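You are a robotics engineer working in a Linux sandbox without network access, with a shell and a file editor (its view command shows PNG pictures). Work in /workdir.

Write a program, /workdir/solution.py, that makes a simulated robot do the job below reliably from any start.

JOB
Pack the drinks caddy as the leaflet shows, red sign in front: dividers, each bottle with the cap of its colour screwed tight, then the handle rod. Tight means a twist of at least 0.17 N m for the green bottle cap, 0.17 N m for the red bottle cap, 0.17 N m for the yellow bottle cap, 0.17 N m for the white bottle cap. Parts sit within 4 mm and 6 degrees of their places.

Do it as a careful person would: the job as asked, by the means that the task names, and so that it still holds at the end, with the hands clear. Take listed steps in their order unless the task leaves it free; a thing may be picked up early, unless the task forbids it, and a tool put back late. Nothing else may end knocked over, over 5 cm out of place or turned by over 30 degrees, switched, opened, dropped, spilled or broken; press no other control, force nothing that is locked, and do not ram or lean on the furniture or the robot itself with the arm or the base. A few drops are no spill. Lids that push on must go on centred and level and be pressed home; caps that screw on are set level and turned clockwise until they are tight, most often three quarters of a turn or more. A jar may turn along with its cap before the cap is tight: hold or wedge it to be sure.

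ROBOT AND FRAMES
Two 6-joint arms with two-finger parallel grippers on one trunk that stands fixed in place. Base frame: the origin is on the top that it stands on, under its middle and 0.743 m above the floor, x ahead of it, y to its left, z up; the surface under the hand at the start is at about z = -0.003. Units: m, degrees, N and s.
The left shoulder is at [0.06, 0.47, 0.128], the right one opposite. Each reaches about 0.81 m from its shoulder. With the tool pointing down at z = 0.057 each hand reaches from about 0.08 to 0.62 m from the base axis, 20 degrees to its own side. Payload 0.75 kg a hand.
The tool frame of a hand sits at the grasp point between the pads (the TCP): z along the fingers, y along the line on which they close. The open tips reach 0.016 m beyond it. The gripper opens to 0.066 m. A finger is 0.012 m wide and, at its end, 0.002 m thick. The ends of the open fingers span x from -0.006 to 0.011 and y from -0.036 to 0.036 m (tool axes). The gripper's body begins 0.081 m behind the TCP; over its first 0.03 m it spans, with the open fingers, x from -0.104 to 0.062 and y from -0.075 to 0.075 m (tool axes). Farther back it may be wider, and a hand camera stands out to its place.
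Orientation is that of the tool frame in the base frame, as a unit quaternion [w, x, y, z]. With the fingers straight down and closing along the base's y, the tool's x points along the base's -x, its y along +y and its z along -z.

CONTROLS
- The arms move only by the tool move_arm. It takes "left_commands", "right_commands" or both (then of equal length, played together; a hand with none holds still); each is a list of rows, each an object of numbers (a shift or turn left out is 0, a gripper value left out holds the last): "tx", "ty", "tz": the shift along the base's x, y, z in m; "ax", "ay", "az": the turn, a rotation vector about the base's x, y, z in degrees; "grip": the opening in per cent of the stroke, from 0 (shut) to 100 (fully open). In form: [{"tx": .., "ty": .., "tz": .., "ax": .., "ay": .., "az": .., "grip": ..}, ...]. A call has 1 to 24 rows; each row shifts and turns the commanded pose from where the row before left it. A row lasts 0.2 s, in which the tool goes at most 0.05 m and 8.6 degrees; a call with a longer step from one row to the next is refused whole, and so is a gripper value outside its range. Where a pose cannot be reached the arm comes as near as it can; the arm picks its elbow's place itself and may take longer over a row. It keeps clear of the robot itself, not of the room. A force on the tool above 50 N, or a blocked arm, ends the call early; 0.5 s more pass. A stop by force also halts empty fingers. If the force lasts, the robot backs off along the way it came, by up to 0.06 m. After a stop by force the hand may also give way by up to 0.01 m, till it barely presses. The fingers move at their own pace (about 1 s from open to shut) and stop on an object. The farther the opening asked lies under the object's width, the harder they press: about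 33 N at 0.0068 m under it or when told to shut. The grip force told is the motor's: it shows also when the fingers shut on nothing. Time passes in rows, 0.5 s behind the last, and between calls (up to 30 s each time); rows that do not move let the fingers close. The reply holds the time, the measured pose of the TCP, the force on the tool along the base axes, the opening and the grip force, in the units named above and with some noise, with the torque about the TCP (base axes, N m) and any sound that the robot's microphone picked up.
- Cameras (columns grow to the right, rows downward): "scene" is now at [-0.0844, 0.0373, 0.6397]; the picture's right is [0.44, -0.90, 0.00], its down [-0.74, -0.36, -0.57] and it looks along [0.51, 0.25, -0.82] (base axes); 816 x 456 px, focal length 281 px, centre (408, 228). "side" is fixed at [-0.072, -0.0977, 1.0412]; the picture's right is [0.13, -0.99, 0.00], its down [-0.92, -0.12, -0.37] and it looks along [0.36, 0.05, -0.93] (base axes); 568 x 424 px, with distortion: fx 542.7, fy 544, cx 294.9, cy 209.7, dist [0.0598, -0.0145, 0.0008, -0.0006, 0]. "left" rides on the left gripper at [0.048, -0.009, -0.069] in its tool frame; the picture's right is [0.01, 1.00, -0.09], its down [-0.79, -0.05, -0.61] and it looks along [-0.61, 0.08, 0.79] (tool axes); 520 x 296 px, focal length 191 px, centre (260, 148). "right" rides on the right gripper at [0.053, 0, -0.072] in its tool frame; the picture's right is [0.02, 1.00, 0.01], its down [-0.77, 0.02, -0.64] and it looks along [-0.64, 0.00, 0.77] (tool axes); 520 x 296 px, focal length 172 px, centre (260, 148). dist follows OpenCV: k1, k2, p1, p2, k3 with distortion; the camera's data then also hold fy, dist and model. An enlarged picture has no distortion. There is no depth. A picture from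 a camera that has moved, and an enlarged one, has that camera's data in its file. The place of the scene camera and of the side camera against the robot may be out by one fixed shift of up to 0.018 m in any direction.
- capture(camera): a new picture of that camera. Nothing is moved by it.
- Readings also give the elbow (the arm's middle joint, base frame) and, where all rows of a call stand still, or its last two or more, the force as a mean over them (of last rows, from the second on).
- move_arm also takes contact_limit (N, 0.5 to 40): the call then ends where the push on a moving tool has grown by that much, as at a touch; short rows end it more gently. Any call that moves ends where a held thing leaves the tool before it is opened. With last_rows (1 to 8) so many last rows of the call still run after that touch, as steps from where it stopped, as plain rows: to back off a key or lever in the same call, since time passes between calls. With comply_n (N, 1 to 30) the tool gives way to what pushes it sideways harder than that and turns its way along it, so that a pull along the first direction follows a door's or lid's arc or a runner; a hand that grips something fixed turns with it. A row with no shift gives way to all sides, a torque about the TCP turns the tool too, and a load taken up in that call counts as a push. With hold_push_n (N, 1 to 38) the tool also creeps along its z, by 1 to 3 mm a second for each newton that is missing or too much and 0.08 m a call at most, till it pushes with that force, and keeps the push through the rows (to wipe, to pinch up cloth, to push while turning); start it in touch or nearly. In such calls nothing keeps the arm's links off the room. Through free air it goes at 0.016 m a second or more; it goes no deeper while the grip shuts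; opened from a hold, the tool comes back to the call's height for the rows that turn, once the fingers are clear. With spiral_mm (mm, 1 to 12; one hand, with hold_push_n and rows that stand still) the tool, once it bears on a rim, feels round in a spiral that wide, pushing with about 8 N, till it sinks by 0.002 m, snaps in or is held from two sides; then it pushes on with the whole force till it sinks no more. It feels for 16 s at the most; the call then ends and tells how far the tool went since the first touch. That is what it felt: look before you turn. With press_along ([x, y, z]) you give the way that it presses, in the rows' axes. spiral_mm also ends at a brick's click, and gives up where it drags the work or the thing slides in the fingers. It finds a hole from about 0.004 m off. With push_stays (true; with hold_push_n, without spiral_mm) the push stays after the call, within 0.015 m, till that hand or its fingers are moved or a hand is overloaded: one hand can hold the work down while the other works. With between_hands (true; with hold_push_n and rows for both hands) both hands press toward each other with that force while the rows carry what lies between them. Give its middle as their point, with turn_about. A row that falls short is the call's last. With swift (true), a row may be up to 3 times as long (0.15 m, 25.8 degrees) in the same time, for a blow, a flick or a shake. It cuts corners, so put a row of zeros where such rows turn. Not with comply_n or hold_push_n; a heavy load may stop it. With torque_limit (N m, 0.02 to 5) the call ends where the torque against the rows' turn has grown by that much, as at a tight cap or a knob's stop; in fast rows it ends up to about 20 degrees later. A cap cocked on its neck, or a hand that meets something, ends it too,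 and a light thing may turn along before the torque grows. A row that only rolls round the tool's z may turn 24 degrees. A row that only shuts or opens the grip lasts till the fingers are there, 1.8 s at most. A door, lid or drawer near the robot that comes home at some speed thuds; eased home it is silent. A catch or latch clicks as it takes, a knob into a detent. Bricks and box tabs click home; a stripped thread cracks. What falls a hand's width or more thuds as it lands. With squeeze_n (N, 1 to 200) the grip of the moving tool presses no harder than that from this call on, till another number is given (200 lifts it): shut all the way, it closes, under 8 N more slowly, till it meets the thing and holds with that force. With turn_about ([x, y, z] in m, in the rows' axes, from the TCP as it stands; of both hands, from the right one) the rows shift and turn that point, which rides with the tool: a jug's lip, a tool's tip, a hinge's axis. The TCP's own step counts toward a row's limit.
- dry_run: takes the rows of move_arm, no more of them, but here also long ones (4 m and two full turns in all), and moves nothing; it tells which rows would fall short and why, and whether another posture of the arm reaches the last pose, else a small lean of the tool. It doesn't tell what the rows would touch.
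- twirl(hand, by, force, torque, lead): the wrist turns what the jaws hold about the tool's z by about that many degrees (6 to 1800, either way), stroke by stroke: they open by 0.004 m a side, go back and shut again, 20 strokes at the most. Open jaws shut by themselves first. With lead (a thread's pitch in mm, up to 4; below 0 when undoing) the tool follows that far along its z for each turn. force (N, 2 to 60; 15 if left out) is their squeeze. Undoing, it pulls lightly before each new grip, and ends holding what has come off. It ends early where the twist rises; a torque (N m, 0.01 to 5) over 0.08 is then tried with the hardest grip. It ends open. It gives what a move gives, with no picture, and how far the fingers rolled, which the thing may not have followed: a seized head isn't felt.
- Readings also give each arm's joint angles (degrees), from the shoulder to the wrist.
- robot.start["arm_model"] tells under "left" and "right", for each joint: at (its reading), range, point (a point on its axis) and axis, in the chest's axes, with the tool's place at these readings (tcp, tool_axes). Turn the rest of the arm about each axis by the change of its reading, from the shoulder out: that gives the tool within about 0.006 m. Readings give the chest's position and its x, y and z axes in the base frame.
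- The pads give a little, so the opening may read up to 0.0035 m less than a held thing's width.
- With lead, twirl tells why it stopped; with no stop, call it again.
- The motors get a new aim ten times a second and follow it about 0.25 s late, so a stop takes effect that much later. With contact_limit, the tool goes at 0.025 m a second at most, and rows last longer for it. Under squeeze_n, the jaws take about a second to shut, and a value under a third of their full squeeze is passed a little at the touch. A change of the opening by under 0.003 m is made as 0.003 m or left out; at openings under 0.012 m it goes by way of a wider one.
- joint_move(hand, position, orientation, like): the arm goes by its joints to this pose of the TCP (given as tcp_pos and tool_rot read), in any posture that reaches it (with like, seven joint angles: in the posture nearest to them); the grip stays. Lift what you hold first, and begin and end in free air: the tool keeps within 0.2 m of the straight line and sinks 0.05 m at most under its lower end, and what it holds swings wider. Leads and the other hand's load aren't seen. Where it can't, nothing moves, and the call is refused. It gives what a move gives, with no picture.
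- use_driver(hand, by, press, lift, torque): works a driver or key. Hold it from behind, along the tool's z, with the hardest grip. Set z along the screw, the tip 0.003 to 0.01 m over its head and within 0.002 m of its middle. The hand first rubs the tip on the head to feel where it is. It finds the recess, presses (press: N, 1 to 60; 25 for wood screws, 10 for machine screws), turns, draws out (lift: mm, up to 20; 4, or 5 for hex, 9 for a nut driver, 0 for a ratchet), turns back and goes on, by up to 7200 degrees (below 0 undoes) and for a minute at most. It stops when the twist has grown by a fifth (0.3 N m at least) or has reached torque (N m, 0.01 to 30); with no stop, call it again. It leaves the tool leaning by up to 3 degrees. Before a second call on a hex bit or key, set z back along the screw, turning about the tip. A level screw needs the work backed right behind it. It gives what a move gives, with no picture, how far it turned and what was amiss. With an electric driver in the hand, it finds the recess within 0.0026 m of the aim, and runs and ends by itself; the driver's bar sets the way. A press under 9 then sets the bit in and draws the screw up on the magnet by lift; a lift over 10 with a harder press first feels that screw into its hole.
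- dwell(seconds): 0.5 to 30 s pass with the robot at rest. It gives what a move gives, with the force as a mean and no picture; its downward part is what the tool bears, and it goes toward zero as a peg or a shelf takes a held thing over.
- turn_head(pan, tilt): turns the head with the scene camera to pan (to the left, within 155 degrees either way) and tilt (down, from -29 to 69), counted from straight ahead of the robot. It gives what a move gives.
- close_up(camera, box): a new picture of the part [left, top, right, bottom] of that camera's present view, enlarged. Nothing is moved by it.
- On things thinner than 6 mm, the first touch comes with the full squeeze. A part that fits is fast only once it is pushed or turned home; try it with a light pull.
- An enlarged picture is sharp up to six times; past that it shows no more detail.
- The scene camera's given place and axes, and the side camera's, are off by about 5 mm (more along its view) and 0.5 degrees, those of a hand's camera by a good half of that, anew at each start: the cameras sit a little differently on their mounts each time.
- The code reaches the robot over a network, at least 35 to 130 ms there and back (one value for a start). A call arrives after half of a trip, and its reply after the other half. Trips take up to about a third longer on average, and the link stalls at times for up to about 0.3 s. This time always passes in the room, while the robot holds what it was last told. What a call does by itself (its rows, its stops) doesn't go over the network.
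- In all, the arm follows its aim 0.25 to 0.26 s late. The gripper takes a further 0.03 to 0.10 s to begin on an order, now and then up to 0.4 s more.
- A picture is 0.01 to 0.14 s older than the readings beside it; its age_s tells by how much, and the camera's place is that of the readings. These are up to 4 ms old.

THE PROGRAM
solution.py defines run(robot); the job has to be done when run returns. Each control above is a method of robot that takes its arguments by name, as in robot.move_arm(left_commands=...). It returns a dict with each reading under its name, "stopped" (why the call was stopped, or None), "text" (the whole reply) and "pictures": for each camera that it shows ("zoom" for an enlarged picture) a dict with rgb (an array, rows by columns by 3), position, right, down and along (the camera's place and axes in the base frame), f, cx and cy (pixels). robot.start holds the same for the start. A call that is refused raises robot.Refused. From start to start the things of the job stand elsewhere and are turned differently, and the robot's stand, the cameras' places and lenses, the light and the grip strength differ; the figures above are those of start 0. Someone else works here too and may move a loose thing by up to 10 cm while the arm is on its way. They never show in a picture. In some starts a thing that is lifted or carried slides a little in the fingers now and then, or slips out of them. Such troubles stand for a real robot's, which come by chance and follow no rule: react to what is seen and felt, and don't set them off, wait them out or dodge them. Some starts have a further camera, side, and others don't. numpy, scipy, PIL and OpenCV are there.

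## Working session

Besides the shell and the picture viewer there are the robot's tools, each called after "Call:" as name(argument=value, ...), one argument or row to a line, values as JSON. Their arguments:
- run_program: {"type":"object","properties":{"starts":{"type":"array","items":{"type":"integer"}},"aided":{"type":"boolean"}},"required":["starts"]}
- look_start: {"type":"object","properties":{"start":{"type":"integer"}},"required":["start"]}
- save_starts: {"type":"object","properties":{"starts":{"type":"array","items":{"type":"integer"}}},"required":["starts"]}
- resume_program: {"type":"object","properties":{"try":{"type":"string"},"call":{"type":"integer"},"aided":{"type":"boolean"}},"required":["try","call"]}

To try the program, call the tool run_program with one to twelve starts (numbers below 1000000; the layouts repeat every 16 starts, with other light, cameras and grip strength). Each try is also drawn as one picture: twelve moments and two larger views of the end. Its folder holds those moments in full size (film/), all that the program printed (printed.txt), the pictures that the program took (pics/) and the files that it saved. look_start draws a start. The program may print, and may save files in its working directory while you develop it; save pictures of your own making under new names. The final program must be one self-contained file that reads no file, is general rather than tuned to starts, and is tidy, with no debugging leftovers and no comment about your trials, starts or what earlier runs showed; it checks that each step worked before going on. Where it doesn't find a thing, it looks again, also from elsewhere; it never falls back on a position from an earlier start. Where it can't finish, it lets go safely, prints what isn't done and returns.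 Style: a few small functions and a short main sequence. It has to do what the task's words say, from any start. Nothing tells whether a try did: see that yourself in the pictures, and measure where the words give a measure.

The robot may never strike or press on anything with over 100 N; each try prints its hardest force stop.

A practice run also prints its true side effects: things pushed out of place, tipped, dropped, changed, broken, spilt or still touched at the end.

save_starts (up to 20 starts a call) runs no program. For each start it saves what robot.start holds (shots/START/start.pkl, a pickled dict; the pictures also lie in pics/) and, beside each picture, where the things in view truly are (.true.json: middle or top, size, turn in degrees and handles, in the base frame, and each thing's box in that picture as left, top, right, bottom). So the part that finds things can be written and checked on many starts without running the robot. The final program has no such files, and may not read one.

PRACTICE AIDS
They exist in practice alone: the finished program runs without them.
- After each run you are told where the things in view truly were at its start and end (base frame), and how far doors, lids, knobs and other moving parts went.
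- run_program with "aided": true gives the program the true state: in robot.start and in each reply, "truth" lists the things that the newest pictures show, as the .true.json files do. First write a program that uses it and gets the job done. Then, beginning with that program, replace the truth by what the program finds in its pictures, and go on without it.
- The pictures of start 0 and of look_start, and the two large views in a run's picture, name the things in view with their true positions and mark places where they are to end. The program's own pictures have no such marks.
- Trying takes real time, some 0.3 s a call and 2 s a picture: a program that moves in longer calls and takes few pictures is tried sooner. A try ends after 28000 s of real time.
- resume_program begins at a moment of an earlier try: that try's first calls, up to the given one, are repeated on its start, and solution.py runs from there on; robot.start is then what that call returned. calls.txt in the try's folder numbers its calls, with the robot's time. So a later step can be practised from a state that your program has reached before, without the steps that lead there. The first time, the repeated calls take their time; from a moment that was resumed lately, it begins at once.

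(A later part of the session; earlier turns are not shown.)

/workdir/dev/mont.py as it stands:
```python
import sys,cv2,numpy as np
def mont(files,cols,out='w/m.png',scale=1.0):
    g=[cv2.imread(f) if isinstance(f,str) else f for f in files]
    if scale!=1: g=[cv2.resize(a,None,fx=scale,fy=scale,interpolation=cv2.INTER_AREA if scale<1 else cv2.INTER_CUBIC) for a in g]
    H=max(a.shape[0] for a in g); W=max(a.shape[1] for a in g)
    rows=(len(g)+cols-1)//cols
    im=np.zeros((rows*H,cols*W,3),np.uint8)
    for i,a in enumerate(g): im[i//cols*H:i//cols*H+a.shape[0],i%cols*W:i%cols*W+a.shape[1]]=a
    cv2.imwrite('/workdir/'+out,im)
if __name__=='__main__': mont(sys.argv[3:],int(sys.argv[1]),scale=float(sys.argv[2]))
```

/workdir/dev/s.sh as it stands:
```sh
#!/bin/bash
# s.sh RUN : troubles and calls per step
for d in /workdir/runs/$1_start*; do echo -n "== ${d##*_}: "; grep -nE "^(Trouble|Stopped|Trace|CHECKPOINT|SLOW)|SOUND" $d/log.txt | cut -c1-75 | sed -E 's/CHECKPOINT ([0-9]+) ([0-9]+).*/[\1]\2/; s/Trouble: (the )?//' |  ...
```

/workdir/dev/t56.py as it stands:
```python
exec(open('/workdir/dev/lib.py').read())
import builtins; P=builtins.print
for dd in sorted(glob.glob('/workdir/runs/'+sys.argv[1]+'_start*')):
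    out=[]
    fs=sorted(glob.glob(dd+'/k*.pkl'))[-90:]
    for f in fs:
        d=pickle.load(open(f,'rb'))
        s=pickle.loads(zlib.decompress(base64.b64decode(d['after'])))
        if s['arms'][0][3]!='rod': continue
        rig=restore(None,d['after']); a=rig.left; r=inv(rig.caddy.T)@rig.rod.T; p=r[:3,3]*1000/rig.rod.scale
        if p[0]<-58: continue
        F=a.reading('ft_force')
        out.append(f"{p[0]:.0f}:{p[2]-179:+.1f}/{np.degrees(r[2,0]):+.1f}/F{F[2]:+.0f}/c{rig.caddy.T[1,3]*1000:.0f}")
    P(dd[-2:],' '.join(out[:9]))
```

Call:
run_program(
  starts=[72,73,74,75,76,77,78,79,80,81,82,83],
)

```text
start 72: the program ran to its end; ended at 2040 s after 1894 calls; force stops 0; side effects: none; picture: runs/051_start72/film.png
truly, at the start (base frame, m): drinks caddy middle [0.196, -0.048, 0.092], turned -76.0 degrees; long pale divider middle [0.292, 0.277, 0.04], turned 0.0 degrees; short dark divider middle [0.293, 0.211, 0.04], turned -31.0 degrees; cane juice bottle middle [0.395, -0.1, 0.063], turned 86.0 degrees; rose drink bottle middle [0.489, -0.092, 0.063], turned 28.0 degrees; turmeric drink bottle middle [0.488, -0.018, 0.063], turned 91.0 degrees; coconut milk bottle middle [0.391, -0.035, 0.063], turned -94.0 degrees; handle rod middle [0.291, 0.344, 0.025], turned 1.0 degrees; green bottle cap middle [0.316, 0.152, 0.017], turned 86.0 degrees; red bottle cap middle [0.274, 0.127, 0.017], turned 117.0 degrees; yellow bottle cap middle [0.362, 0.155, 0.017], turned 17.0 degrees; white bottle cap middle [0.219, 0.154, 0.017], turned 134.0 degrees; divider board middle [0.292, 0.244, 0.011], turned 1.0 degrees; bottle tray middle [0.431, -0.062, 0.006], turned -88.0 degrees; packed snack box middle [0.65, 0.257, 0.224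], turned -85.0 degrees; packed snack box middle [0.661, 0.256, 0.171], turned -88.0 degrees
truly, at the end (base frame, m): drinks caddy middle [0.181, -0.033, 0.092], turned -92.0 degrees; long pale divider middle [0.181, -0.033, 0.037], turned -92.0 degrees; short dark divider middle [0.181, -0.033, 0.037], turned 178.0 degrees; cane juice bottle middle [0.157, -0.002, 0.064], turned 88.0 degrees; rose drink bottle middle [0.156, -0.061, 0.064], turned -90.0 degrees; turmeric drink bottle middle [0.205, -0.005, 0.064], turned 85.0 degrees; coconut milk bottle middle [0.205, -0.065, 0.064], turned 86.0 degrees; handle rod middle [0.181, -0.031, 0.168], turned -92.0 degrees; green bottle cap middle [0.157, -0.002, 0.118], turned 83.0 degrees; red bottle cap middle [0.156, -0.061, 0.118], turned -178.0 degrees; yellow bottle cap middle [0.205, -0.005, 0.118], turned 8.0 degrees; white bottle cap middle [0.205, -0.065, 0.118], turned 7.0 degrees; divider board middle [0.291, 0.249, 0.011], turned 0.0 degrees

start 73: the program ran to its end; ended at 1953 s after 1847 calls; force stops 0; side effects: none; picture: runs/051_start73/film.png
truly, at the start (base frame, m): drinks caddy middle [0.261, -0.075, 0.089], turned -69.0 degrees; long pale divider middle [0.268, 0.274, 0.034], turned -172.0 degrees; short dark divider middle [0.287, 0.207, 0.034], turned 57.0 degrees; cane juice bottle middle [0.402, -0.073, 0.058], turned 122.0 degrees; rose drink bottle middle [0.456, 0.002, 0.058], turned 123.0 degrees; turmeric drink bottle middle [0.475, -0.058, 0.058], turned 17.0 degrees; coconut milk bottle middle [0.373, 0.007, 0.058], turned -154.0 degrees; handle rod middle [0.258, 0.343, 0.019], turned -172.0 degrees; green bottle cap middle [0.363, 0.131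, 0.01], turned 151.0 degrees; red bottle cap middle [0.216, 0.107, 0.01], turned -2.0 degrees; yellow bottle cap middle [0.315, 0.129, 0.01], turned -70.0 degrees; white bottle cap middle [0.261, 0.132, 0.01], turned 160.0 degrees; divider board middle [0.273, 0.239, 0.004], turned 8.0 degrees; bottle tray middle [0.419, -0.032, -0.002], turned -75.0 degrees; packed snack box middle [0.614, 0.278, 0.216], turned -97.0 degrees; packed snack box middle [0.624, 0.274, 0.163], turned -99.0 degrees
truly, at the end (base frame, m): drinks caddy middle [0.19, -0.045, 0.089], turned -95.0 degrees; long pale divider middle [0.19, -0.044, 0.031], turned 85.0 degrees; short dark divider middle [0.19, -0.044, 0.031], turned -5.0 degrees; cane juice bottle middle [0.167, -0.012, 0.06], turned 86.0 degrees; rose drink bottle middle [0.16, -0.072, 0.06], turned 88.0 degrees; turmeric drink bottle middle [0.218, -0.017, 0.06], turned 82.0 degrees; coconut milk bottle middle [0.215, -0.076, 0.06], turned 84.0 degrees; handle rod middle [0.19, -0.044, 0.168], turned -95.0 degrees; green bottle cap middle [0.167, -0.012, 0.117], turned 168.0 degrees; red bottle cap middle [0.16, -0.072, 0.117], turned 102.0 degrees; yellow bottle cap middle [0.218, -0.017, 0.117], turned -79.0 degrees; white bottle cap middle [0.215, -0.076, 0.117], turned -66.0 degrees; divider board middle [0.272, 0.241, 0.004], turned 8.0 degrees

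start 74: the program ran to its end; ended at 2011 s after 2005 calls; force stops 0; side effects: none; picture: runs/051_start74/film.png
truly, at the start (base frame, m): drinks caddy middle [0.203, -0.025, 0.086], turned -71.0 degrees; long pale divider middle [0.282, 0.245, 0.035], turned 179.0 degrees; short dark divider middle [0.277, 0.198, 0.035], turned -142.0 degrees; cane juice bottle middle [0.447, -0.032, 0.058], turned -78.0 degrees; rose drink bottle middle [0.376, -0.027, 0.058], turned 79.0 degrees; turmeric drink bottle middle [0.465, -0.104, 0.058], turned -163.0 degrees; coconut milk bottle middle [0.379, -0.104, 0.058], turned 104.0 degrees; handle rod middle [0.264, 0.323, 0.021], turned 180.0 degrees; green bottle cap middle [0.192, 0.109, 0.013], turned -88.0 degrees; red bottle cap middle [0.348, 0.147, 0.013], turned 40.0 degrees; yellow bottle cap middle [0.296, 0.153, 0.013], turned -81.0 degrees; white bottle cap middle [0.257, 0.11, 0.013], turned -53.0 degrees; divider board middle [0.264, 0.226, 0.007], turned 0.0 degrees; bottle tray middle [0.429, -0.074, 0.003], turned -85.0 degrees; packed snack box middle [0.618, 0.268, 0.22], turned -86.0 degrees; packed snack box middle [0.629, 0.266, 0.168], turned -88.0 degrees
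truly, at the end (base frame, m): drinks caddy middle [0.18, -0.04, 0.086], turned -87.0 degrees; long pale divider middle [0.18, -0.04, 0.032], turned -87.0 degrees; short dark divider middle [0.18, -0.04, 0.032], turned -177.0 degrees; cane juice bottle middle [0.154, -0.013, 0.059], turned -87.0 degrees; rose drink bottle middle [0.157, -0.07, 0.059], turned -87.0 degrees; turmeric drink bottle middle [0.204, -0.012, 0.059], turned -90.0 degrees; coconut milk bottle middle [0.206, -0.066, 0.059], turned -88.0 degrees; handle rod middle [0.18, -0.041, 0.16], turned -87.0 degrees; green bottle cap middle [0.154, -0.013, 0.112], turned -99.0 degrees; red bottle cap middle [0.157, -0.07, 0.112], turned -30.0 degrees; yellow bottle cap middle [0.204, -0.012, 0.112], turned 5.0 degrees; white bottle cap middle [0.206, -0.066, 0.112], turned 115.0 degrees; divider board middle [0.262, 0.227, 0.007], turned -1.0 degrees

start 75: the program ran to its end; ended at 2110 s after 1938 calls; force stops 0; side effects: none; picture: runs/051_start75/film.png
truly, at the start (base frame, m): drinks caddy middle [0.199, -0.02, 0.095], turned -109.0 degrees; long pale divider middle [0.298, 0.272, 0.041], turned -169.0 degrees; short dark divider middle [0.297, 0.227, 0.041], turned 158.0 degrees; cane juice bottle middle [0.366, 0.001, 0.065], turned -3.0 degrees; rose drink bottle middle [0.37, -0.081, 0.065], turned -175.0 degrees; turmeric drink bottle middle [0.455, -0.053, 0.065], turned -11.0 degrees; coconut milk bottle middle [0.458, 0.03, 0.065], turned 133.0 degrees; handle rod middle [0.281, 0.364, 0.026], turned -173.0 degrees; green bottle cap middle [0.269, 0.177, 0.018], turned -125.0 degrees; red bottle cap middle [0.243, 0.131, 0.018], turned -35.0 degrees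; yellow bottle cap middle [0.342, 0.143, 0.018], turned -44.0 degrees; white bottle cap middle [0.369, 0.182, 0.018], turned 98.0 degrees; divider board middle [0.293, 0.261, 0.012], turned 7.0 degrees; packed snack box middle [0.611, 0.271, 0.233], turned -82.0 degrees; bottle tray middle [0.425, -0.021, 0.006], turned -87.0 degrees; packed snack box middle [0.623, 0.27, 0.174], turned -84.0 degrees
truly, at the end (base frame, m): drinks caddy middle [0.179, -0.04, 0.095], turned -92.0 degrees; long pale divider middle [0.179, -0.039, 0.038], turned 88.0 degrees; short dark divider middle [0.179, -0.04, 0.038], turned -2.0 degrees; cane juice bottle middle [0.155, -0.008, 0.067], turned -90.0 degrees; rose drink bottle middle [0.153, -0.068, 0.067], turned 90.0 degrees; turmeric drink bottle middle [0.205, -0.009, 0.067], turned 85.0 degrees; coconut milk bottle middle [0.205, -0.072, 0.067], turned 86.0 degrees; handle rod middle [0.179, -0.039, 0.173], turned 88.0 degrees; green bottle cap middle [0.155, -0.008, 0.123], turned 69.0 degrees; red bottle cap middle [0.153, -0.068, 0.123], turned -141.0 degrees; yellow bottle cap middle [0.205, -0.009, 0.123], turned -164.0 degrees; white bottle cap middle [0.205, -0.072, 0.123], turned 94.0 degrees; divider board middle [0.295, 0.26, 0.012], turned 7.0 degrees

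start 76: the program ran to its end; ended at 981 s after 736 calls; force stops 0; side effects: none; picture: runs/051_start76/film.png
truly, at the start (base frame, m): drinks caddy middle [0.174, -0.051, 0.09], turned -133.0 degrees; long pale divider middle [0.232, 0.264, 0.038], turned -167.0 degrees; short dark divider middle [0.247, 0.2, 0.038], turned 51.0 degrees; cane juice bottle middle [0.44, -0.003, 0.061], turned -45.0 degrees; rose drink bottle middle [0.368, -0.082, 0.061], turned -61.0 degrees; turmeric drink bottle middle [0.431, -0.079, 0.061], turned 33.0 degrees; coconut milk bottle middle [0.373, -0.015, 0.061], turned -85.0 degrees; handle rod middle [0.217, 0.329, 0.024], turned -167.0 degrees; green bottle cap middle [0.25, 0.127, 0.015], turned -106.0 degrees; red bottle cap middle [0.285, 0.156, 0.015], turned -163.0 degrees; yellow bottle cap middle [0.346, 0.161, 0.015], turned 50.0 degrees; white bottle cap middle [0.186, 0.133, 0.015], turned -76.0 degrees; packed snack box middle [0.557, 0.25, 0.225], turned -80.0 degrees; bottle tray middle [0.403, -0.054, 0.005], turned -82.0 degrees; packed snack box middle [0.567, 0.249, 0.171], turned -83.0 degrees; divider board middle [0.24, 0.232, 0.01], turned 13.0 degrees
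truly, at the end (base frame, m): drinks caddy middle [0.18, -0.033, 0.09], turned -88.0 degrees; long pale divider middle [0.179, -0.033, 0.035], turned 92.0 degrees; short dark divider middle [0.179, -0.033, 0.035], turned -178.0 degrees; cane juice bottle middle [0.154, -0.004, 0.063], turned -84.0 degrees; rose drink bottle middle [0.156, -0.064, 0.063], turned -87.0 degrees; turmeric drink bottle middle [0.206, -0.002, 0.063], turned 90.0 degrees; coconut milk bottle middle [0.207, -0.059, 0.063], turned 90.0 degrees; handle rod middle [0.216, 0.331, 0.024], turned -167.0 degrees; green bottle cap middle [0.127, 0.291, 0.016], turned -176.0 degrees; red bottle cap middle [0.284, 0.159, 0.016], turned -163.0 degrees; yellow bottle cap middle [0.345, 0.163, 0.016], turned 49.0 degrees; white bottle cap middle [0.185, 0.135, 0.016], turned -76.0 degrees; divider board middle [0.239, 0.234, 0.01], turned 13.0 degrees

start 77: the program ran to its end; ended at 1909 s after 1683 calls; force stops 0; side effects: none; picture: runs/051_start77/film.png
truly, at the start (base frame, m): drinks caddy middle [0.257, -0.048, 0.091], turned 98.0 degrees; long pale divider middle [0.278, 0.249, 0.039], turned 148.0 degrees; short dark divider middle [0.274, 0.182, 0.039], turned 177.0 degrees; cane juice bottle middle [0.39, -0.105, 0.062], turned -160.0 degrees; rose drink bottle middle [0.472, -0.112, 0.062], turned -135.0 degrees; turmeric drink bottle middle [0.488, -0.043, 0.062], turned -39.0 degrees; coconut milk bottle middle [0.422, -0.035, 0.062], turned 1.0 degrees; handle rod middle [0.281, 0.316, 0.024], turned 177.0 degrees; green bottle cap middle [0.303, 0.128, 0.016], turned -159.0 degrees; red bottle cap middle [0.249, 0.128, 0.016], turned -8.0 degrees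; yellow bottle cap middle [0.347, 0.099, 0.016], turned -142.0 degrees; white bottle cap middle [0.2, 0.104, 0.016], turned -126.0 degrees; divider board middle [0.276, 0.216, 0.01], turned -3.0 degrees; bottle tray middle [0.438, -0.069, 0.005], turned -108.0 degrees; packed snack box middle [0.635, 0.213, 0.226], turned -83.0 degrees; packed snack box middle [0.645, 0.212, 0.171], turned -86.0 degrees
truly, at the end (base frame, m): drinks caddy middle [0.181, -0.039, 0.091], turned -90.0 degrees; long pale divider middle [0.181, -0.039, 0.036], turned 90.0 degrees; short dark divider middle [0.181, -0.039, 0.036], turned 1.0 degrees; cane juice bottle middle [0.157, -0.01, 0.064], turned -89.0 degrees; rose drink bottle middle [0.156, -0.068, 0.064], turned 89.0 degrees; turmeric drink bottle middle [0.206, -0.009, 0.064], turned 89.0 degrees; coconut milk bottle middle [0.206, -0.07, 0.064], turned -92.0 degrees; handle rod middle [0.181, -0.04, 0.167], turned 90.0 degrees; green bottle cap middle [0.157, -0.01, 0.118], turned -174.0 degrees; red bottle cap middle [0.156, -0.068, 0.118], turned 141.0 degrees; yellow bottle cap middle [0.206, -0.009, 0.118], turned -2.0 degrees; white bottle cap middle [0.206, -0.07, 0.118], turned -145.0 degrees; divider board middle [0.276, 0.217, 0.01], turned -3.0 degrees

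start 78: the program ran to its end; ended at 2147 s after 2055 calls; force stops 0; side effects: none; picture: runs/051_start78/film.png
truly, at the start (base frame, m): drinks caddy middle [0.184, -0.022, 0.094], turned -99.0 degrees; long pale divider middle [0.285, 0.261, 0.038], turned 179.0 degrees; short dark divider middle [0.29, 0.203, 0.038], turned 179.0 degrees; cane juice bottle middle [0.414, -0.181, 0.063], turned 159.0 degrees; rose drink bottle middle [0.341, -0.073, 0.063], turned 83.0 degrees; turmeric drink bottle middle [0.425, -0.095, 0.063], turned -85.0 degrees; coconut milk bottle middle [0.341, -0.164, 0.063], turned -106.0 degrees; handle rod middle [0.286, 0.332, 0.023], turned 179.0 degrees; green bottle cap middle [0.206, 0.117, 0.014], turned -13.0 degrees; red bottle cap middle [0.377, 0.108, 0.014], turned -76.0 degrees; yellow bottle cap middle [0.269, 0.105, 0.014], turned -133.0 degrees; white bottle cap middle [0.314, 0.14, 0.014], turned -108.0 degrees; bottle tray middle [0.381, -0.118, 0.001], turned -96.0 degrees; packed snack box middle [0.613, 0.192, 0.223], turned -93.0 degrees; leaflet middle [0.596, -0.261, 0.121], turned -90.0 degrees; divider board middle [0.285, 0.225, 0.008], turned -1.0 degrees
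truly, at the end (base frame, m): drinks caddy middle [0.188, -0.045, 0.094], turned -90.0 degrees; long pale divider middle [0.187, -0.045, 0.035], turned 90.0 degrees; short dark divider middle [0.187, -0.046, 0.035], turned 180.0 degrees; cane juice bottle middle [0.164, -0.014, 0.065], turned 90.0 degrees; rose drink bottle middle [0.163, -0.079, 0.065], turned -90.0 degrees; turmeric drink bottle middle [0.215, -0.014, 0.065], turned -91.0 degrees; coconut milk bottle middle [0.215, -0.076, 0.065], turned 89.0 degrees; handle rod middle [0.188, -0.044, 0.175], turned 90.0 degrees; green bottle cap middle [0.164, -0.014, 0.123], turned 41.0 degrees; red bottle cap middle [0.163, -0.079, 0.123], turned 56.0 degrees; yellow bottle cap middle [0.215, -0.014, 0.123], turned 113.0 degrees; white bottle cap middle [0.215, -0.076, 0.123], turned -56.0 degrees; divider board middle [0.284, 0.226, 0.008], turned -1.0 degrees; bottle tray middle [0.381, -0.117, 0.001], turned -96.0 degrees; red checked towel middle [0.012, -0.686, 0.017], its own corners [[0.112, -0.642, 0.005], [0.038, -0.713, -0.005], [-0.088, -0.766, -0.005], [0.05, -0.636, 0.014]], 20% lying open

start 79: the program ran to its end; ended at 1764 s after 1750 calls; force stops 0; side effects: none; picture: runs/051_start79/film.png
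truly, at the start (base frame, m): drinks caddy middle [0.151, -0.071, 0.091], turned 95.0 degrees; long pale divider middle [0.293, 0.222, 0.035], turned 169.0 degrees; short dark divider middle [0.285, 0.14, 0.035], turned 118.0 degrees; cane juice bottle middle [0.449, -0.073, 0.059], turned 107.0 degrees; rose drink bottle middle [0.345, -0.142, 0.059], turned -42.0 degrees; turmeric drink bottle middle [0.361, -0.063, 0.059], turned 105.0 degrees; coconut milk bottle middle [0.43, -0.147, 0.059], turned 29.0 degrees; handle rod middle [0.306, 0.293, 0.019], turned -11.0 degrees; green bottle cap middle [0.158, 0.115, 0.01], turned 124.0 degrees; red bottle cap middle [0.285, 0.05, 0.01], turned -55.0 degrees; yellow bottle cap middle [0.247, 0.081, 0.01], turned -22.0 degrees; white bottle cap middle [0.34, 0.075, 0.01], turned 97.0 degrees; bottle tray middle [0.386, -0.114, -0.003], turned -100.0 degrees; divider board middle [0.286, 0.186, 0.004], turned -11.0 degrees; leaflet middle [0.59, -0.222, 0.127], turned -95.0 degrees; packed snack box middle [0.639, 0.139, 0.222], turned -92.0 degrees
truly, at the end (base frame, m): drinks caddy middle [0.185, -0.042, 0.091], turned -90.0 degrees; long pale divider middle [0.185, -0.041, 0.032], turned 90.0 degrees; short dark divider middle [0.185, -0.041, 0.032], turned 0.0 degrees; cane juice bottle middle [0.159, -0.009, 0.062], turned 91.0 degrees; rose drink bottle middle [0.16, -0.073, 0.062], turned -88.0 degrees; turmeric drink bottle middle [0.214, -0.009, 0.062], turned 87.0 degrees; coconut milk bottle middle [0.213, -0.072, 0.062], turned -92.0 degrees; handle rod middle [0.185, -0.042, 0.173], turned -90.0 degrees; green bottle cap middle [0.159, -0.009, 0.12], turned 158.0 degrees; red bottle cap middle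 [0.16, -0.073, 0.12], turned 86.0 degrees; yellow bottle cap middle [0.214, -0.009, 0.12], turned -140.0 degrees; white bottle cap middle [0.213, -0.072, 0.12], turned 80.0 degrees; divider board middle [0.286, 0.187, 0.004], turned -11.0 degrees; bottle tray middle [0.386, -0.114, -0.003], turned -100.0 degrees

start 80: the program ran to its end; ended at 2013 s after 1907 calls; force stops 0; side effects: none; picture: runs/051_start80/film.png
truly, at the start (base frame, m): drinks caddy middle [0.231, -0.067, 0.096], turned -118.0 degrees; long pale divider middle [0.345, 0.263, 0.04], turned -127.0 degrees; short dark divider middle [0.341, 0.192, 0.04], turned 177.0 degrees; cane juice bottle middle [0.503, -0.119, 0.065], turned 55.0 degrees; rose drink bottle middle [0.494, -0.048, 0.065], turned -9.0 degrees; turmeric drink bottle middle [0.416, -0.023, 0.065], turned -97.0 degrees; coconut milk bottle middle [0.413, -0.117, 0.065], turned 61.0 degrees; handle rod middle [0.349, 0.334, 0.025], turned 177.0 degrees; green bottle cap middle [0.314, 0.108, 0.016], turned 149.0 degrees; red bottle cap middle [0.423, 0.136, 0.016], turned 68.0 degrees; yellow bottle cap middle [0.364, 0.12, 0.016], turned -163.0 degrees; white bottle cap middle [0.254, 0.117, 0.016], turned 6.0 degrees; divider board middle [0.343, 0.228, 0.01], turned -3.0 degrees; bottle tray middle [0.454, -0.08, 0.004], turned -99.0 degrees; packed snack box middle [0.689, 0.19, 0.228], turned -88.0 degrees; packed snack box middle [0.699, 0.188, 0.171], turned -90.0 degrees
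truly, at the end (base frame, m): drinks caddy middle [0.192, -0.066, 0.096], turned -90.0 degrees; long pale divider middle [0.192, -0.066, 0.037], turned -90.0 degrees; short dark divider middle [0.192, -0.066, 0.037], turned -180.0 degrees; cane juice bottle middle [0.166, -0.034, 0.067], turned 90.0 degrees; rose drink bottle middle [0.166, -0.098, 0.067], turned -89.0 degrees; turmeric drink bottle middle [0.218, -0.035, 0.067], turned -92.0 degrees; coconut milk bottle middle [0.22, -0.098, 0.067], turned -92.0 degrees; handle rod middle [0.192, -0.065, 0.177], turned 90.0 degrees; green bottle cap middle [0.166, -0.034, 0.124], turned -54.0 degrees; red bottle cap middle [0.166, -0.098, 0.124], turned 119.0 degrees; yellow bottle cap middle [0.218, -0.035, 0.124], turned 49.0 degrees; white bottle cap middle [0.22, -0.098, 0.124], turned -108.0 degrees; divider board middle [0.342, 0.228, 0.01], turned -4.0 degrees; red checked towel middle [0.082, -0.682, 0.019], its own corners [[0.181, -0.636, 0.007], [0.108, -0.709, -0.002], [-0.016, -0.765, -0.002], [0.119, -0.631, 0.016]], 20% lying open

start 81: the program ran to its end; ended at 2062 s after 1939 calls; force stops 0; side effects: none; picture: runs/051_start81/film.png
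truly, at the start (base frame, m): drinks caddy middle [0.206, -0.065, 0.099], turned -76.0 degrees; long pale divider middle [0.256, 0.25, 0.041], turned -47.0 degrees; short dark divider middle [0.27, 0.174, 0.041], turned -178.0 degrees; cane juice bottle middle [0.45, -0.132, 0.066], turned -124.0 degrees; rose drink bottle middle [0.432, -0.022, 0.066], turned 8.0 degrees; turmeric drink bottle middle [0.366, -0.117, 0.066], turned 117.0 degrees; coconut milk bottle middle [0.364, -0.042, 0.066], turned -84.0 degrees; handle rod middle [0.263, 0.323, 0.025], turned -178.0 degrees; green bottle cap middle [0.308, 0.107, 0.015], turned 113.0 degrees; red bottle cap middle [0.252, 0.109, 0.015], turned -36.0 degrees; yellow bottle cap middle [0.192, 0.106, 0.015], turned 157.0 degrees; white bottle cap middle [0.374, 0.1, 0.015], turned -162.0 degrees; divider board middle [0.268, 0.211, 0.009], turned 2.0 degrees; bottle tray middle [0.406, -0.09, 0.002], turned -82.0 degrees; packed snack box middle [0.616, 0.211, 0.23], turned -96.0 degrees; packed snack box middle [0.627, 0.208, 0.17], turned -98.0 degrees
truly, at the end (base frame, m): drinks caddy middle [0.183, -0.053, 0.099], turned -90.0 degrees; long pale divider middle [0.182, -0.052, 0.038], turned -90.0 degrees; short dark divider middle [0.182, -0.052, 0.038], turned 180.0 degrees; cane juice bottle middle [0.156, -0.02, 0.069], turned -91.0 degrees; rose drink bottle middle [0.156, -0.084, 0.069], turned -88.0 degrees; turmeric drink bottle middle [0.211, -0.02, 0.069], turned -90.0 degrees; coconut milk bottle middle [0.211, -0.087, 0.069], turned 87.0 degrees; handle rod middle [0.183, -0.053, 0.184], turned -90.0 degrees; green bottle cap middle [0.156, -0.02, 0.129], turned 31.0 degrees; red bottle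 cap middle [0.156, -0.084, 0.129], turned -82.0 degrees; yellow bottle cap middle [0.211, -0.02, 0.129], turned -104.0 degrees; white bottle cap middle [0.211, -0.087, 0.129], turned -139.0 degrees; divider board middle [0.268, 0.211, 0.009], turned 2.0 degrees

start 82: the program ran to its end; ended at 2122 s after 2026 calls; force stops 0; side effects: none; picture: runs/051_start82/film.png
truly, at the start (base frame, m): drinks caddy middle [0.189, -0.062, 0.089], turned -85.0 degrees; long pale divider middle [0.262, 0.282, 0.034], turned 177.0 degrees; short dark divider middle [0.264, 0.192, 0.034], turned 74.0 degrees; cane juice bottle middle [0.369, -0.019, 0.058], turned -98.0 degrees; rose drink bottle middle [0.411, -0.107, 0.058], turned -123.0 degrees; turmeric drink bottle middle [0.43, -0.035, 0.058], turned 15.0 degrees; coconut milk bottle middle [0.351, -0.1, 0.058], turned -97.0 degrees; handle rod middle [0.268, 0.336, 0.018], turned 175.0 degrees; green bottle cap middle [0.336, 0.138, 0.01], turned 173.0 degrees; red bottle cap middle [0.164, 0.118, 0.01], turned -10.0 degrees; yellow bottle cap middle [0.221, 0.127, 0.01], turned 142.0 degrees; white bottle cap middle [0.275, 0.122, 0.01], turned -66.0 degrees; bottle tray middle [0.396, -0.064, -0.003], turned -97.0 degrees; divider board middle [0.258, 0.23, 0.004], turned -5.0 degrees; packed snack box middle [0.594, 0.236, 0.213], turned -81.0 degrees; packed snack box middle [0.604, 0.236, 0.162], turned -83.0 degrees
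truly, at the end (base frame, m): drinks caddy middle [0.195, -0.042, 0.089], turned -91.0 degrees; long pale divider middle [0.194, -0.042, 0.031], turned 89.0 degrees; short dark divider middle [0.195, -0.042, 0.031], turned 179.0 degrees; cane juice bottle middle [0.169, -0.008, 0.06], turned -90.0 degrees; rose drink bottle middle [0.167, -0.071, 0.06], turned 91.0 degrees; turmeric drink bottle middle [0.223, -0.012, 0.06], turned 86.0 degrees; coconut milk bottle middle [0.221, -0.073, 0.06], turned 89.0 degrees; handle rod middle [0.195, -0.041, 0.17], turned 89.0 degrees; green bottle cap middle [0.169, -0.008, 0.117], turned -85.0 degrees; red bottle cap middle [0.167, -0.071, 0.117], turned 6.0 degrees; yellow bottle cap middle [0.223, -0.012, 0.117], turned -131.0 degrees; white bottle cap middle [0.221, -0.073, 0.117], turned -48.0 degrees; divider board middle [0.258, 0.23, 0.004], turned -5.0 degrees

start 83: the program ran to its end; ended at 1869 s after 1806 calls; force stops 0; side effects: none; picture: runs/051_start83/film.png
truly, at the start (base frame, m): drinks caddy middle [0.187, -0.064, 0.101], turned -112.0 degrees; long pale divider middle [0.318, 0.244, 0.043], turned -146.0 degrees; short dark divider middle [0.311, 0.169, 0.043], turned 75.0 degrees; cane juice bottle middle [0.457, -0.074, 0.068], turned -7.0 degrees; rose drink bottle middle [0.342, -0.13, 0.068], turned 111.0 degrees; turmeric drink bottle middle [0.363, -0.047, 0.068], turned -143.0 degrees; coconut milk bottle middle [0.427, -0.151, 0.068], turned 130.0 degrees; handle rod middle [0.31, 0.316, 0.027], turned 175.0 degrees; green bottle cap middle [0.391, 0.135, 0.017], turned -135.0 degrees; red bottle cap middle [0.207, 0.113, 0.017], turned 113.0 degrees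; yellow bottle cap middle [0.267, 0.074, 0.017], turned 172.0 degrees; white bottle cap middle [0.321, 0.09, 0.017], turned 0.0 degrees; divider board middle [0.301, 0.204, 0.011], turned -5.0 degrees; bottle tray middle [0.403, -0.091, 0.004], turned -99.0 degrees; leaflet middle [0.614, -0.197, 0.13], turned -94.0 degrees; packed snack box middle [0.643, 0.173, 0.22], turned -92.0 degrees
truly, at the end (base frame, m): drinks caddy middle [0.193, -0.072, 0.101], turned -91.0 degrees; long pale divider middle [0.193, -0.072, 0.04], turned 89.0 degrees; short dark divider middle [0.193, -0.072, 0.04], turned -1.0 degrees; cane juice bottle middle [0.167, -0.039, 0.071], turned 90.0 degrees; rose drink bottle middle [0.164, -0.106, 0.071], turned -90.0 degrees; turmeric drink bottle middle [0.222, -0.041, 0.071], turned -94.0 degrees; coconut milk bottle middle [0.22, -0.104, 0.071], turned 85.0 degrees; handle rod middle [0.193, -0.073, 0.187], turned 89.0 degrees; green bottle cap middle [0.167, -0.039, 0.131], turned 116.0 degrees; red bottle cap middle [0.164, -0.106, 0.131], turned -147.0 degrees; yellow bottle cap middle [0.222, -0.041, 0.131], turned -52.0 degrees; white bottle cap middle [0.22, -0.104, 0.131], turned -12.0 degrees; divider board middle [0.301, 0.205, 0.011], turned -5.0 degrees
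```

```bash
cd /workdir; dev/s.sh 051; OMP_NUM_THREADS=1 python3 dev/t56.py 051; awk '/CHECKPOINT 7/,0' runs/051_start76/log.txt | cut -c1-260 | head -90
```

```text
== start72: 23:[1]57 51:[2]126 69:[3]188 90:[4]257 99:fingers missed the red bottle. 104:red bottle is not as expected. 144:[5]422 173:[6]527 197:[7]591 225:[8]673 245:[9]727 265:[10]781 285:[11]836 318:[12]1049 350:[13]1262 385:[14]1480 415:[15]1686 429:[16]1717 442:[17]1752 445:[18]1754 448:[19]1756 496:[20]1888 
== start73: 13:caddy is not as expected. 29:[1]66 59:[2]135 79:[3]199 100:[4]268 131:[5]364 152:[6]430 175:[7]496 203:[8]573 223:[9]623 245:[10]683 265:[11]736 302:[12]944 340:[13]1167 377:[14]1384 409:[15]1586 422:[16]1623 435:[17]1660 438:[18]1662 453:[19]1709 499:[20]1841 
== start74: 24:[1]58 52:[2]124 70:[3]182 92:[4]251 116:[5]321 138:[6]393 162:[7]460 182:[8]516 202:[9]571 222:[10]631 242:[11]685 285:[12]938 325:[13]1216 367:[14]1461 406:[15]1705 421:[16]1755 434:[17]1795 437:[18]1797 450:[19]1833 496:rod is not centred. 510:[20]1999 
== start75: 24:[1]61 54:[2]128 74:[3]191 95:[4]261 118:[5]329 140:[6]395 170:[7]482 190:[8]540 210:[9]589 232:[10]645 252:[11]699 294:[12]944 333:[13]1183 376:[14]1462 411:[15]1695 425:[16]1724 439:[17]1763 452:[18]1798 455:[19]1800 505:[20]1932 
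== start76: 23:[1]56 53:[2]127 73:[3]184 95:[4]256 119:[5]321 141:[6]386 146:white bottle is not as expected. 174:white bottle is not as expected. 199:[7]543 218:green cap is not as expected. 221:   #608 SOUND heard: thud 223:green cap is not as expected. 227:green cap is not as expected. 231:green cap is not as expected. 235:green cap is not as expected. 243:fingers missed the green cap. 252:fingers missed the green cap. 261:fingers missed the green cap. 262:Stopped: giving up on the green cap. Not done: set on (green cap), set  
== start77: 23:[1]55 51:[2]118 69:[3]179 90:[4]246 113:[5]313 135:[6]383 159:[7]454 166:SLOW travel 8 180:[8]511 201:[9]568 221:[10]625 242:[11]676 275:[12]862 305:[13]1042 339:[14]1239 374:[15]1433 387:[16]1467 400:[17]1500 413:[18]1538 416:[19]1540 463:[20]1677 
== start78: 23:[1]51 51:[2]119 71:[3]180 92:[4]250 115:[5]318 139:[6]390 162:[7]459 167:green cap is not as expected. 189:[8]531 209:[9]580 231:[10]639 251:[11]696 281:[12]916 314:[13]1138 353:[14]1385 385:[15]1607 398:[16]1648 425:[17]1737 438:[18]1774 480:[19]1916 533:[20]2049 
== start79: 23:[1]58 30:SLOW travel 8 54:[2]132 75:[3]199 99:[4]278 122:[5]347 143:[6]409 166:[7]475 186:[8]528 206:[9]584 228:[10]647 249:[11]699 275:[12]890 308:[13]1086 340:[14]1297 371:[15]1500 384:[16]1531 399:[17]1574 402:[18]1576 415:[19]1610 461:[20]1744 
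== start80: 22:[1]56 60:[2]148 80:[3]210 101:[4]278 131:[5]375 152:[6]439 176:[7]511 181:green cap is not as expected. 203:[8]581 223:[9]637 245:[10]693 265:[11]739 300:[12]951 336:[13]1164 371:[14]1398 398:[15]1612 411:[16]1642 424:[17]1681 427:[18]1683 430:[19]1685 479:rod is not centred. 493:rod is not centred. 507:[20]1901 
== start81: 26:[1]61 54:[2]130 74:[3]192 97:[4]263 122:[5]344 145:[6]412 166:[7]480 186:[8]539 206:[9]587 228:[10]644 248:[11]698 281:[12]938 312:[13]1160 342:[14]1393 383:[15]1628 396:[16]1665 409:[17]1699 425:[18]1742 428:[19]1744 484:rod is not centred. 498:[20]1933 
== start82: 28:[1]66 58:[2]138 78:[3]202 99:[4]270 123:[5]341 144:[6]408 167:[7]479 187:[8]535 212:red cap is stuck. 227:[9]639 265:[10]731 309:[11]842 348:[12]1079 383:[13]1293 423:[14]1513 458:[15]1734 472:[16]1773 485:[17]1806 500:[18]1857 513:[19]1888 560:[20]2020 
== start83: 23:[1]59 53:[2]131 76:[3]204 99:[4]276 122:[5]345 128:yellow bottle is not as expected. 153:[6]430 177:[7]499 199:[8]560 220:[9]617 242:[10]676 263:[11]734 300:[12]938 338:[13]1129 369:[14]1322 401:[15]1522 416:[16]1566 429:[17]1605 432:[18]1607 445:[19]1646 501:[20]1800 
72 -52:-0.8/+0.1/F-2/c-39 -37:+0.5/-0.3/F-5/c-39 -29:+1.0/-0.5/F-3/c-39 -12:-0.3/+0.7/F-4/c-40 -12:-0.4/+0.7/F-4/c-40 -1:+0.3/+0.1/F-3/c-40
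73 -50:-0.3/+0.3/F-2/c-39 -36:-0.5/-0.3/F-3/c-39 -26:+2.7/-0.7/F-3/c-39 -14:+0.6/-0.6/F-1/c-39 -14:+0.7/-0.9/F-1/c-39 -0:+1.4/-0.7/F-1/c-39
74 -52:-0.7/+0.1/F-3/c-38 -39:+0.5/-0.5/F-3/c-38 -27:+0.4/-0.8/F-3/c-38 -12:+1.1/-1.0/F-1/c-38 -12:+1.2/-1.2/F-1/c-38 4:+0.9/-1.3/F-0/c-38
75 -50:+0.4/-0.4/F-3/c-41 -36:+2.4/-1.7/F-3/c-41 -26:+1.3/-2.7/F+1/c-41 -14:+0.7/-1.1/F-2/c-41 -14:+0.6/-0.8/F-2/c-41 -1:+0.6/-0.7/F-3/c-41
76 
77 -52:+0.6/-0.0/F-3/c-38 -39:+0.7/+0.4/F-2/c-37 -27:+1.4/-1.5/F-2/c-38 -14:+0.9/-0.6/F-2/c-37 -14:+0.9/-0.8/F-2/c-37 2:-0.4/+0.5/F-3/c-38
78 -51:-0.6/-0.5/F-2/c-40 -39:+0.4/-0.1/F-2/c-40 -27:+1.4/-0.6/F-2/c-40 -12:+0.5/-0.3/F-2/c-40 -12:+0.4/-0.1/F-2/c-40 0:+0.8/-0.7/F-2/c-40
79 -51:+0.3/-0.9/F-4/c-39 -36:+0.5/+0.9/F-3/c-40 -28:+1.3/-0.9/F-3/c-40 -14:+0.5/-0.5/F-2/c-39 -14:+0.4/-0.4/F-2/c-39 2:+0.5/-0.4/F-4/c-40
80 -37:+1.5/+0.1/F-3/c-53 -20:+1.6/-0.1/F-3/c-53 -12:+0.6/-0.6/F-1/c-53 -12:+0.7/-0.5/F-1/c-53 -11:+0.8/-0.0/F-1/c-59
81 -50:+0.6/-0.4/F-2/c-40 -35:+2.3/-2.2/F-2/c-40 -28:+2.1/-2.2/F+2/c-40 -20:+0.8/-4.1/F-3/c-47 -47:-0.1/-0.5/F+2/c-49 -37:+1.3/+2.4/F-1/c-49 -19:+2.1/-1.6/F-4/c-49 -16:+1.9/-0.3/F+4/c-52 -16:+1.9/-0.4/F+4/c-52
82 -51:+0.0/-0.2/F-3/c-39 -39:+0.0/+0.0/F-3/c-39 -27:+1.3/-0.1/F-3/c-39 -15:+1.2/-1.0/F-3/c-39 -14:+1.2/-0.9/F-3/c-39 0:+0.8/-1.7/F-3/c-39
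83 -47:+0.5/-0.1/F-3/c-72 -37:+0.9/+0.2/F-3/c-72 -26:+1.1/-0.4/F-2/c-72 -15:+0.8/+0.3/F-2/c-72 -15:+0.9/+0.4/F-2/c-72 1:+0.5/-0.6/F-2/c-72
CHECKPOINT 7 543 time 719.8
choose green cap 0.66 left at [ 0.    0.   12.14] z [ 0.  0. -1.] x [-0.47 -0.88  0.  ] 1.3s
#550 v139 look left green cap 0.73  corr [6.57 1.38 0.39] [-1.81 -0.41 -1.45] 6s
choose green cap 0.70 left at [ 0.    0.   12.14] z [ 0.  0. -1.] x [-0.47 -0.88  0.  ] 1.5s
#552 v140 look left green cap 0.77  corr [ 0.18 -2.43  0.77] [1.43 0.12 1.07] 1s
   #558 feed True 1.1,1.1,-23.0 F1.5 | -0.3,-0.0,-17.6 F1.9 | -0.8,0.6,-14.5 F2.2 | -0.5,-0.7,-8.3 F1.9 | -0.6,0.1,-2.9 F2.3 | -0.5,0.5,1.1 F2.2 turn [-0.26  0.11 -0.  ]
grip 33.5
#568 v142 look left caddy 0.66 load 0.67 est [-27.4  -55.71 166.44 -58.95] corr [-2.82  4.41  1.35] [-0.66 -0.53  0.85] 6s
   #573 feed True 25.1,8.1,0.9 F-1.9 | 16.1,6.9,0.1 F-1.8 | 9.2,5.7,0.2 F1.6 | 1.3,1.5,3.7 F2.1 | -1.5,-0.0,6.2 F1.6 turn [-0.79 -0.19 -0.09]
#575 v144 look left green bottle 0.69 load 0.68 est [-29.99 -22.48 161.34 -60.29] corr [ 0.03  1.02 -0.18] [ 0.04 -0.18 -0.45] 2s
   #579 feed True -0.1,-0.6,-12.0 F2.0 | 0.2,-0.4,-6.5 F1.6 | -0.1,0.1,-4.6 F1.9 | 0.0,-0.7,0.3 F2.8 turn [ 0.1   0.15 -0.06]
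#581 v146 look left green bottle 0.71 load 0.66 est [-29.04 -24.17 146.59 -59.06] corr [-0.41 -0.79  0.64] [ 0.19  0.11 -0.23] 6s
   #584 feed True 0.7,-0.4,-7.2 F1.7 | -0.3,-0.1,-1.2 F1.8 | -0.4,0.6,-0.4 F1.2 turn [ 0.07 -0.05 -0.12]
#586 v148 look left green bottle 0.73 load 0.67 est [-28.3  -23.37 136.9  -58.42] corr [-0.02 -0.15  0.25] [-0.14 -0.06  0.03] 2s
   #589 feed True -1.0,-0.2,-5.4 F1.0 | -0.9,-0.3,-3.0 F1.1 | -0.9,-0.6,0.0 F0.9 turn [ 0.3   0.2  -0.13]
#591 v150 look left caddy 0.67 load 0.62 est [-29.46 -22.9  126.68 -58.86] corr [ 0.25 -0.05 -0.53] [0.23 0.21 0.19] 3s
   #593 feed True -0.6,-0.6,-1.8 F2.1 | -0.6,0.1,-0.5 F2.1 turn [0.23 0.04 0.46]
#595 v152 look left green bottle 0.76 load 0.69 est [-29.04 -23.23 124.52 -59.69] corr [0.06 0.03 0.25] [-0.1   0.01 -0.01] 3s
#600 v154 look left green cap 0.37  corr [-0.25  0.75 -0.07] [-0.14 -0.21  0.18] 6s
Trouble: the green cap is not as expected.
#607 v155 caddy [179.31 -40.2   -1.52] -88.2 moved [-0.06  0.07  0.03] [ 0.03 -0.03 -0.06] None
choose green cap 0.62 left at [ 0.    0.   12.14] z [ 0.  0. -1.] x [ 0.47  0.88 -0.  ] 0.8s
   #608 SOUND heard: thud
#612 v157 look left green cap 0.35  corr [-1.08 -0.05 -1.48] [-0.2  -0.29 -0.14] 3s
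Trouble: the green cap is not as expected.
#618 v158 caddy [179.33 -40.19  -1.49] -88.2 moved [0.02 0.   0.03] [ 0.01 -0.01  0.  ] None
choose green cap 0.62 left at [ 0.    0.   12.14] z [ 0.  0. -1.] x [ 0.47  0.88 -0.  ] 0.3s
#623 v160 look left green cap 0.33  corr [-1.44 -0.4  -3.24] [-0.2  -0.39 -0.2 ] 2s
Trouble: the green cap is not as expected.
#629 v161 caddy [179.32 -40.19  -1.47] -88.2 moved [-0.01  0.01  0.02] [ 0. -0.  0.] None
choose green cap 0.62 left at [ 0.    0.   12.14] z [ 0.  0. -1.] x [-0.47 -0.88  0.  ] 0.3s
#634 v163 look left green cap 0.36  corr [-1.32 -0.41 -1.6 ] [-0.19 -0.41 -0.12] 3s
Trouble: the green cap is not as expected.
#641 v164 caddy [179.31 -40.18  -1.45] -88.2 moved [-0.01  0.01  0.02] [ 0. -0.  0.] None
choose green cap 0.62 left at [ 0.    0.   12.14] z [ 0.  0. -1.] x [ 0.47  0.88 -0.  ] 0.3s
#646 v166 look left green cap 0.35  corr [-1.26 -0.2  -1.66] [-0.18 -0.37 -0.04] 2s
Trouble: the green cap is not as expected.
#652 v167 caddy [179.32 -40.18  -1.43] -88.2 moved [0.01 0.   0.02] [ 0.   -0.01  0.01] None
choose green cap 0.62 left at [ 0.    0.   12.14] z [ 0.  0. -1.] x [ 0.47  0.88 -0.  ] 0.3s
#657 v169 look left green cap 0.36  corr [-1.07 -0.27 -2.22] [-0.31 -0.33 -0.11] 4s
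choose green cap 0.67 left at [ 0.    0.   12.14] z [ 0.  0. -1.] x [ 0.47  0.88 -0.  ] 0.3s
#661 v171 look left green cap 0.36  corr [-0.09 -0.12  3.15] [ 0.13 -0.11 -0.08] 3s
   #669 feed True 1.2,1.3,-25.7 F1.9 | 0.2,0.0,-20.3 F1.2 | 0.2,-0.1,-16.0 F1.3 | -1.0,-0.2,-11.1 F1.9 | -0.9,-0.5,-8.3 F1.7 | -0.6,-0.8,-6.4 F2.6 | 0.3,-0.1,-2.6 F0.6 | 0.3,-0.1,-0.3 F2.9 turn [ 0.27 -0.19 -0.22]
grip 26.5
Trouble: the fingers missed the green cap.
#680 v172 caddy [179.27 -40.22  -1.42] -88.1 moved [-0.15 -0.08  0.01] [-0.01 -0.02  0.14] None
choose green cap 0.55 left at [ 0.    0.   12.14] z [ 0.  0. -1.] x [-0.47 -0.89  0.  ] 0.3s
#685 v174 look left green cap 0.42  corr [ 0.34  3.05 -3.46] [-0.65  0.06 -0.24] 3s
choose green cap 0.66 left at [ 0.    0.   12.14] z [ 0.  0. -1.] x [-0.47 -0.89  0.  ] 0.3s
#688 v176 look left green cap 0.46  corr [ 0.46 -2.58  2.08] [1.05 0.18 0.55] 3s
   #692 feed True -1.7,-0.0,-25.9 F2.7 | -0.3,-0.1,-12.4 F2.0 | 0.6,0.1,-5.4 F1.5 | 0.6,-0.1,2.7 F0.9 turn [-0.26 -0.11 -0.04]
settle 3 [ 0.7 -0.5  2.2] from [ 0.6 -0.1  2.7 -0.3 -0.1 -0. ]
grip 26.5
Trouble: the fingers missed the green cap.
#705 v177 caddy [179.32 -40.18  -1.41] -88.2 moved [-0.15 -0.01  0.01] [ 0.01 -0.    0.09] None
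choose green cap 0.34 left at [ 0.    0.   12.14] z [-0.26  0.   -0.97] x [0.92 0.29 0.26] 0.3s
#710 v179 look left green cap 0.43  corr [-0.76 -1.14  1.08] [-0.7  -0.2   0.26] 2s
choose green cap 0.41 left at [ 0.    0.   12.14] z [-0.26  0.   -0.97] x [0.92 0.29 0.26] 0.3s
#714 v181 look left green cap 0.43  corr [ 0.31  0.1  -0.04] [ 0.23 -0.14 -0.19] 2s
   #722 feed True 8.0,0.3,-32.4 F-0.5 | 6.6,2.1,-32.3 F-1.0 | 6.2,3.8,-25.1 F-2.1 | 4.3,4.6,-21.4 F2.5 | 2.8,2.4,-16.9 F2.3 | 2.3,1.5,-10.1 F3.3 | 0.7,0.3,-2.3 F3.4 | -0.5,-0.1,4.9 F2.8 turn [-0.17 -0.35 -0.21]
settle 5 [ 0.3 -0.   1.3] from [-0.5 -0.1  4.9 -0.2 -0.4 -0.2]
grip 26.5
Trouble: the fingers missed the green cap.
Stopped: giving up on the green cap. Not done: set on (green cap), set on (red cap), set on (yellow cap), set on (white cap), screw tight (green cap), screw tight (red cap), screw tight (yellow cap), screw tight (white cap), straighten (green bottle), straight
```

View /workdir/runs/051_start76/film.png

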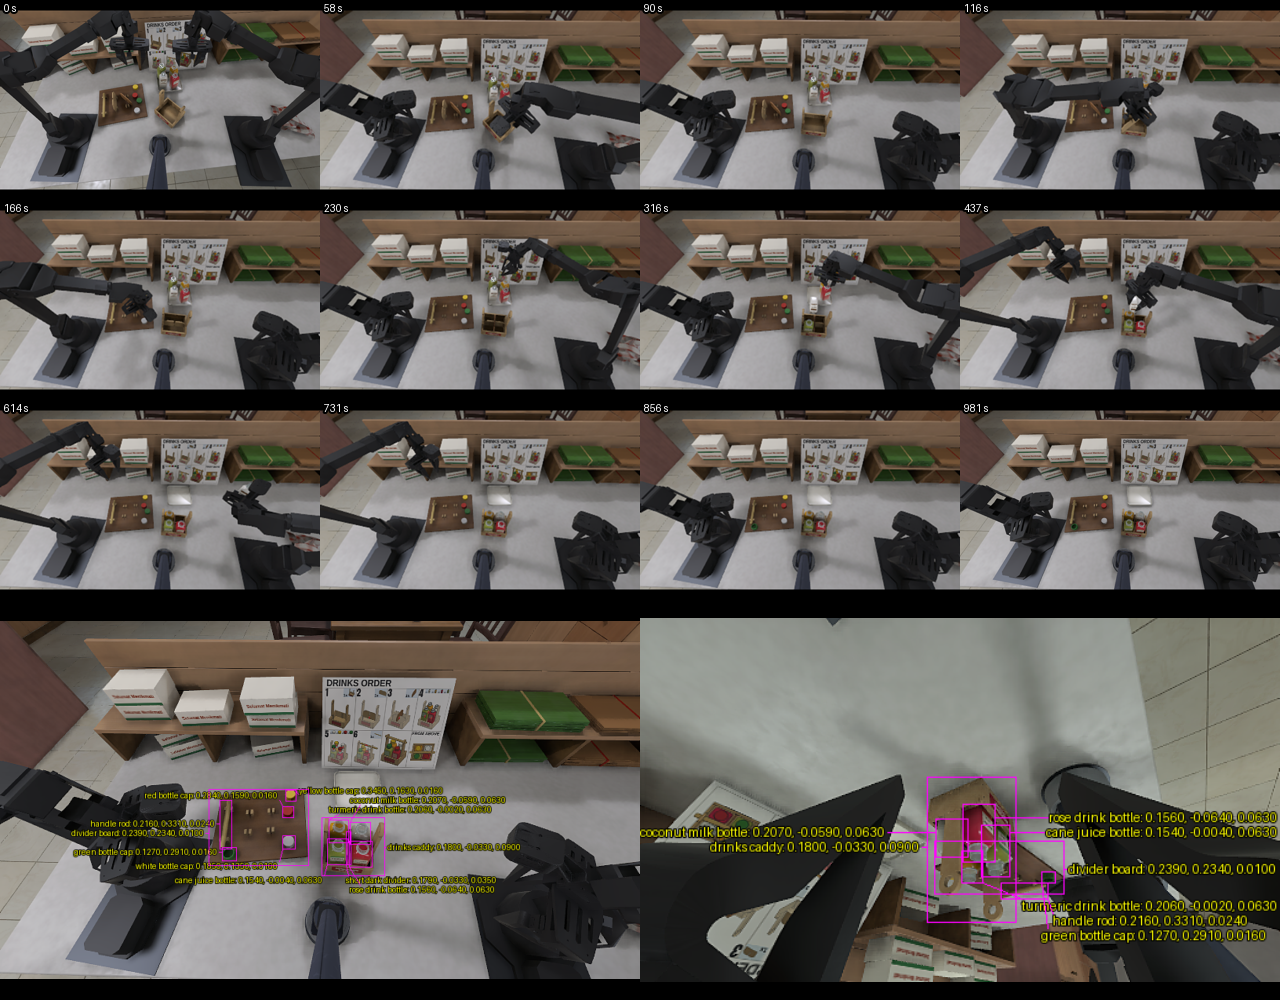

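```bash
cd /workdir; ls runs/051_start76/pics | grep -E "^(59|60|61)" | tr '\n' ' '; P=runs/051_start76; python3 dev/mont.py 2 0.85 $P/v151*.jpg $P/v152*.jpg $P/v153*.jpg $P/v154*.jpg $P/v156*.jpg $P/v157*.jpg; sed -n 594,612p $P/calls.txt
```

```text
590_zoom.json 590_zoom.png 598_zoom.json 598_zoom.png 600_zoom.json 600_zoom.png 615_zoom.json 615_zoom.png 616_zoom.json 616_zoom.png 594 787.6 s close_up
595 787.7 s close_up
596 790.3 s move_arm
597 791.7 s move_arm
598 792.7 s move_arm
599 792.8 s close_up
600 793.0 s close_up
601 795.8 s move_arm
602 797.2 s move_arm
603 801.7 s move_arm
604 802.7 s move_arm
605 804.7 s move_arm
606 804.8 s close_up
607 805.4 s close_up
608 807.1 s move_arm
609 810.9 s move_arm
610 812.1 s move_arm
611 812.2 s close_up
612 812.4 s close_up
```

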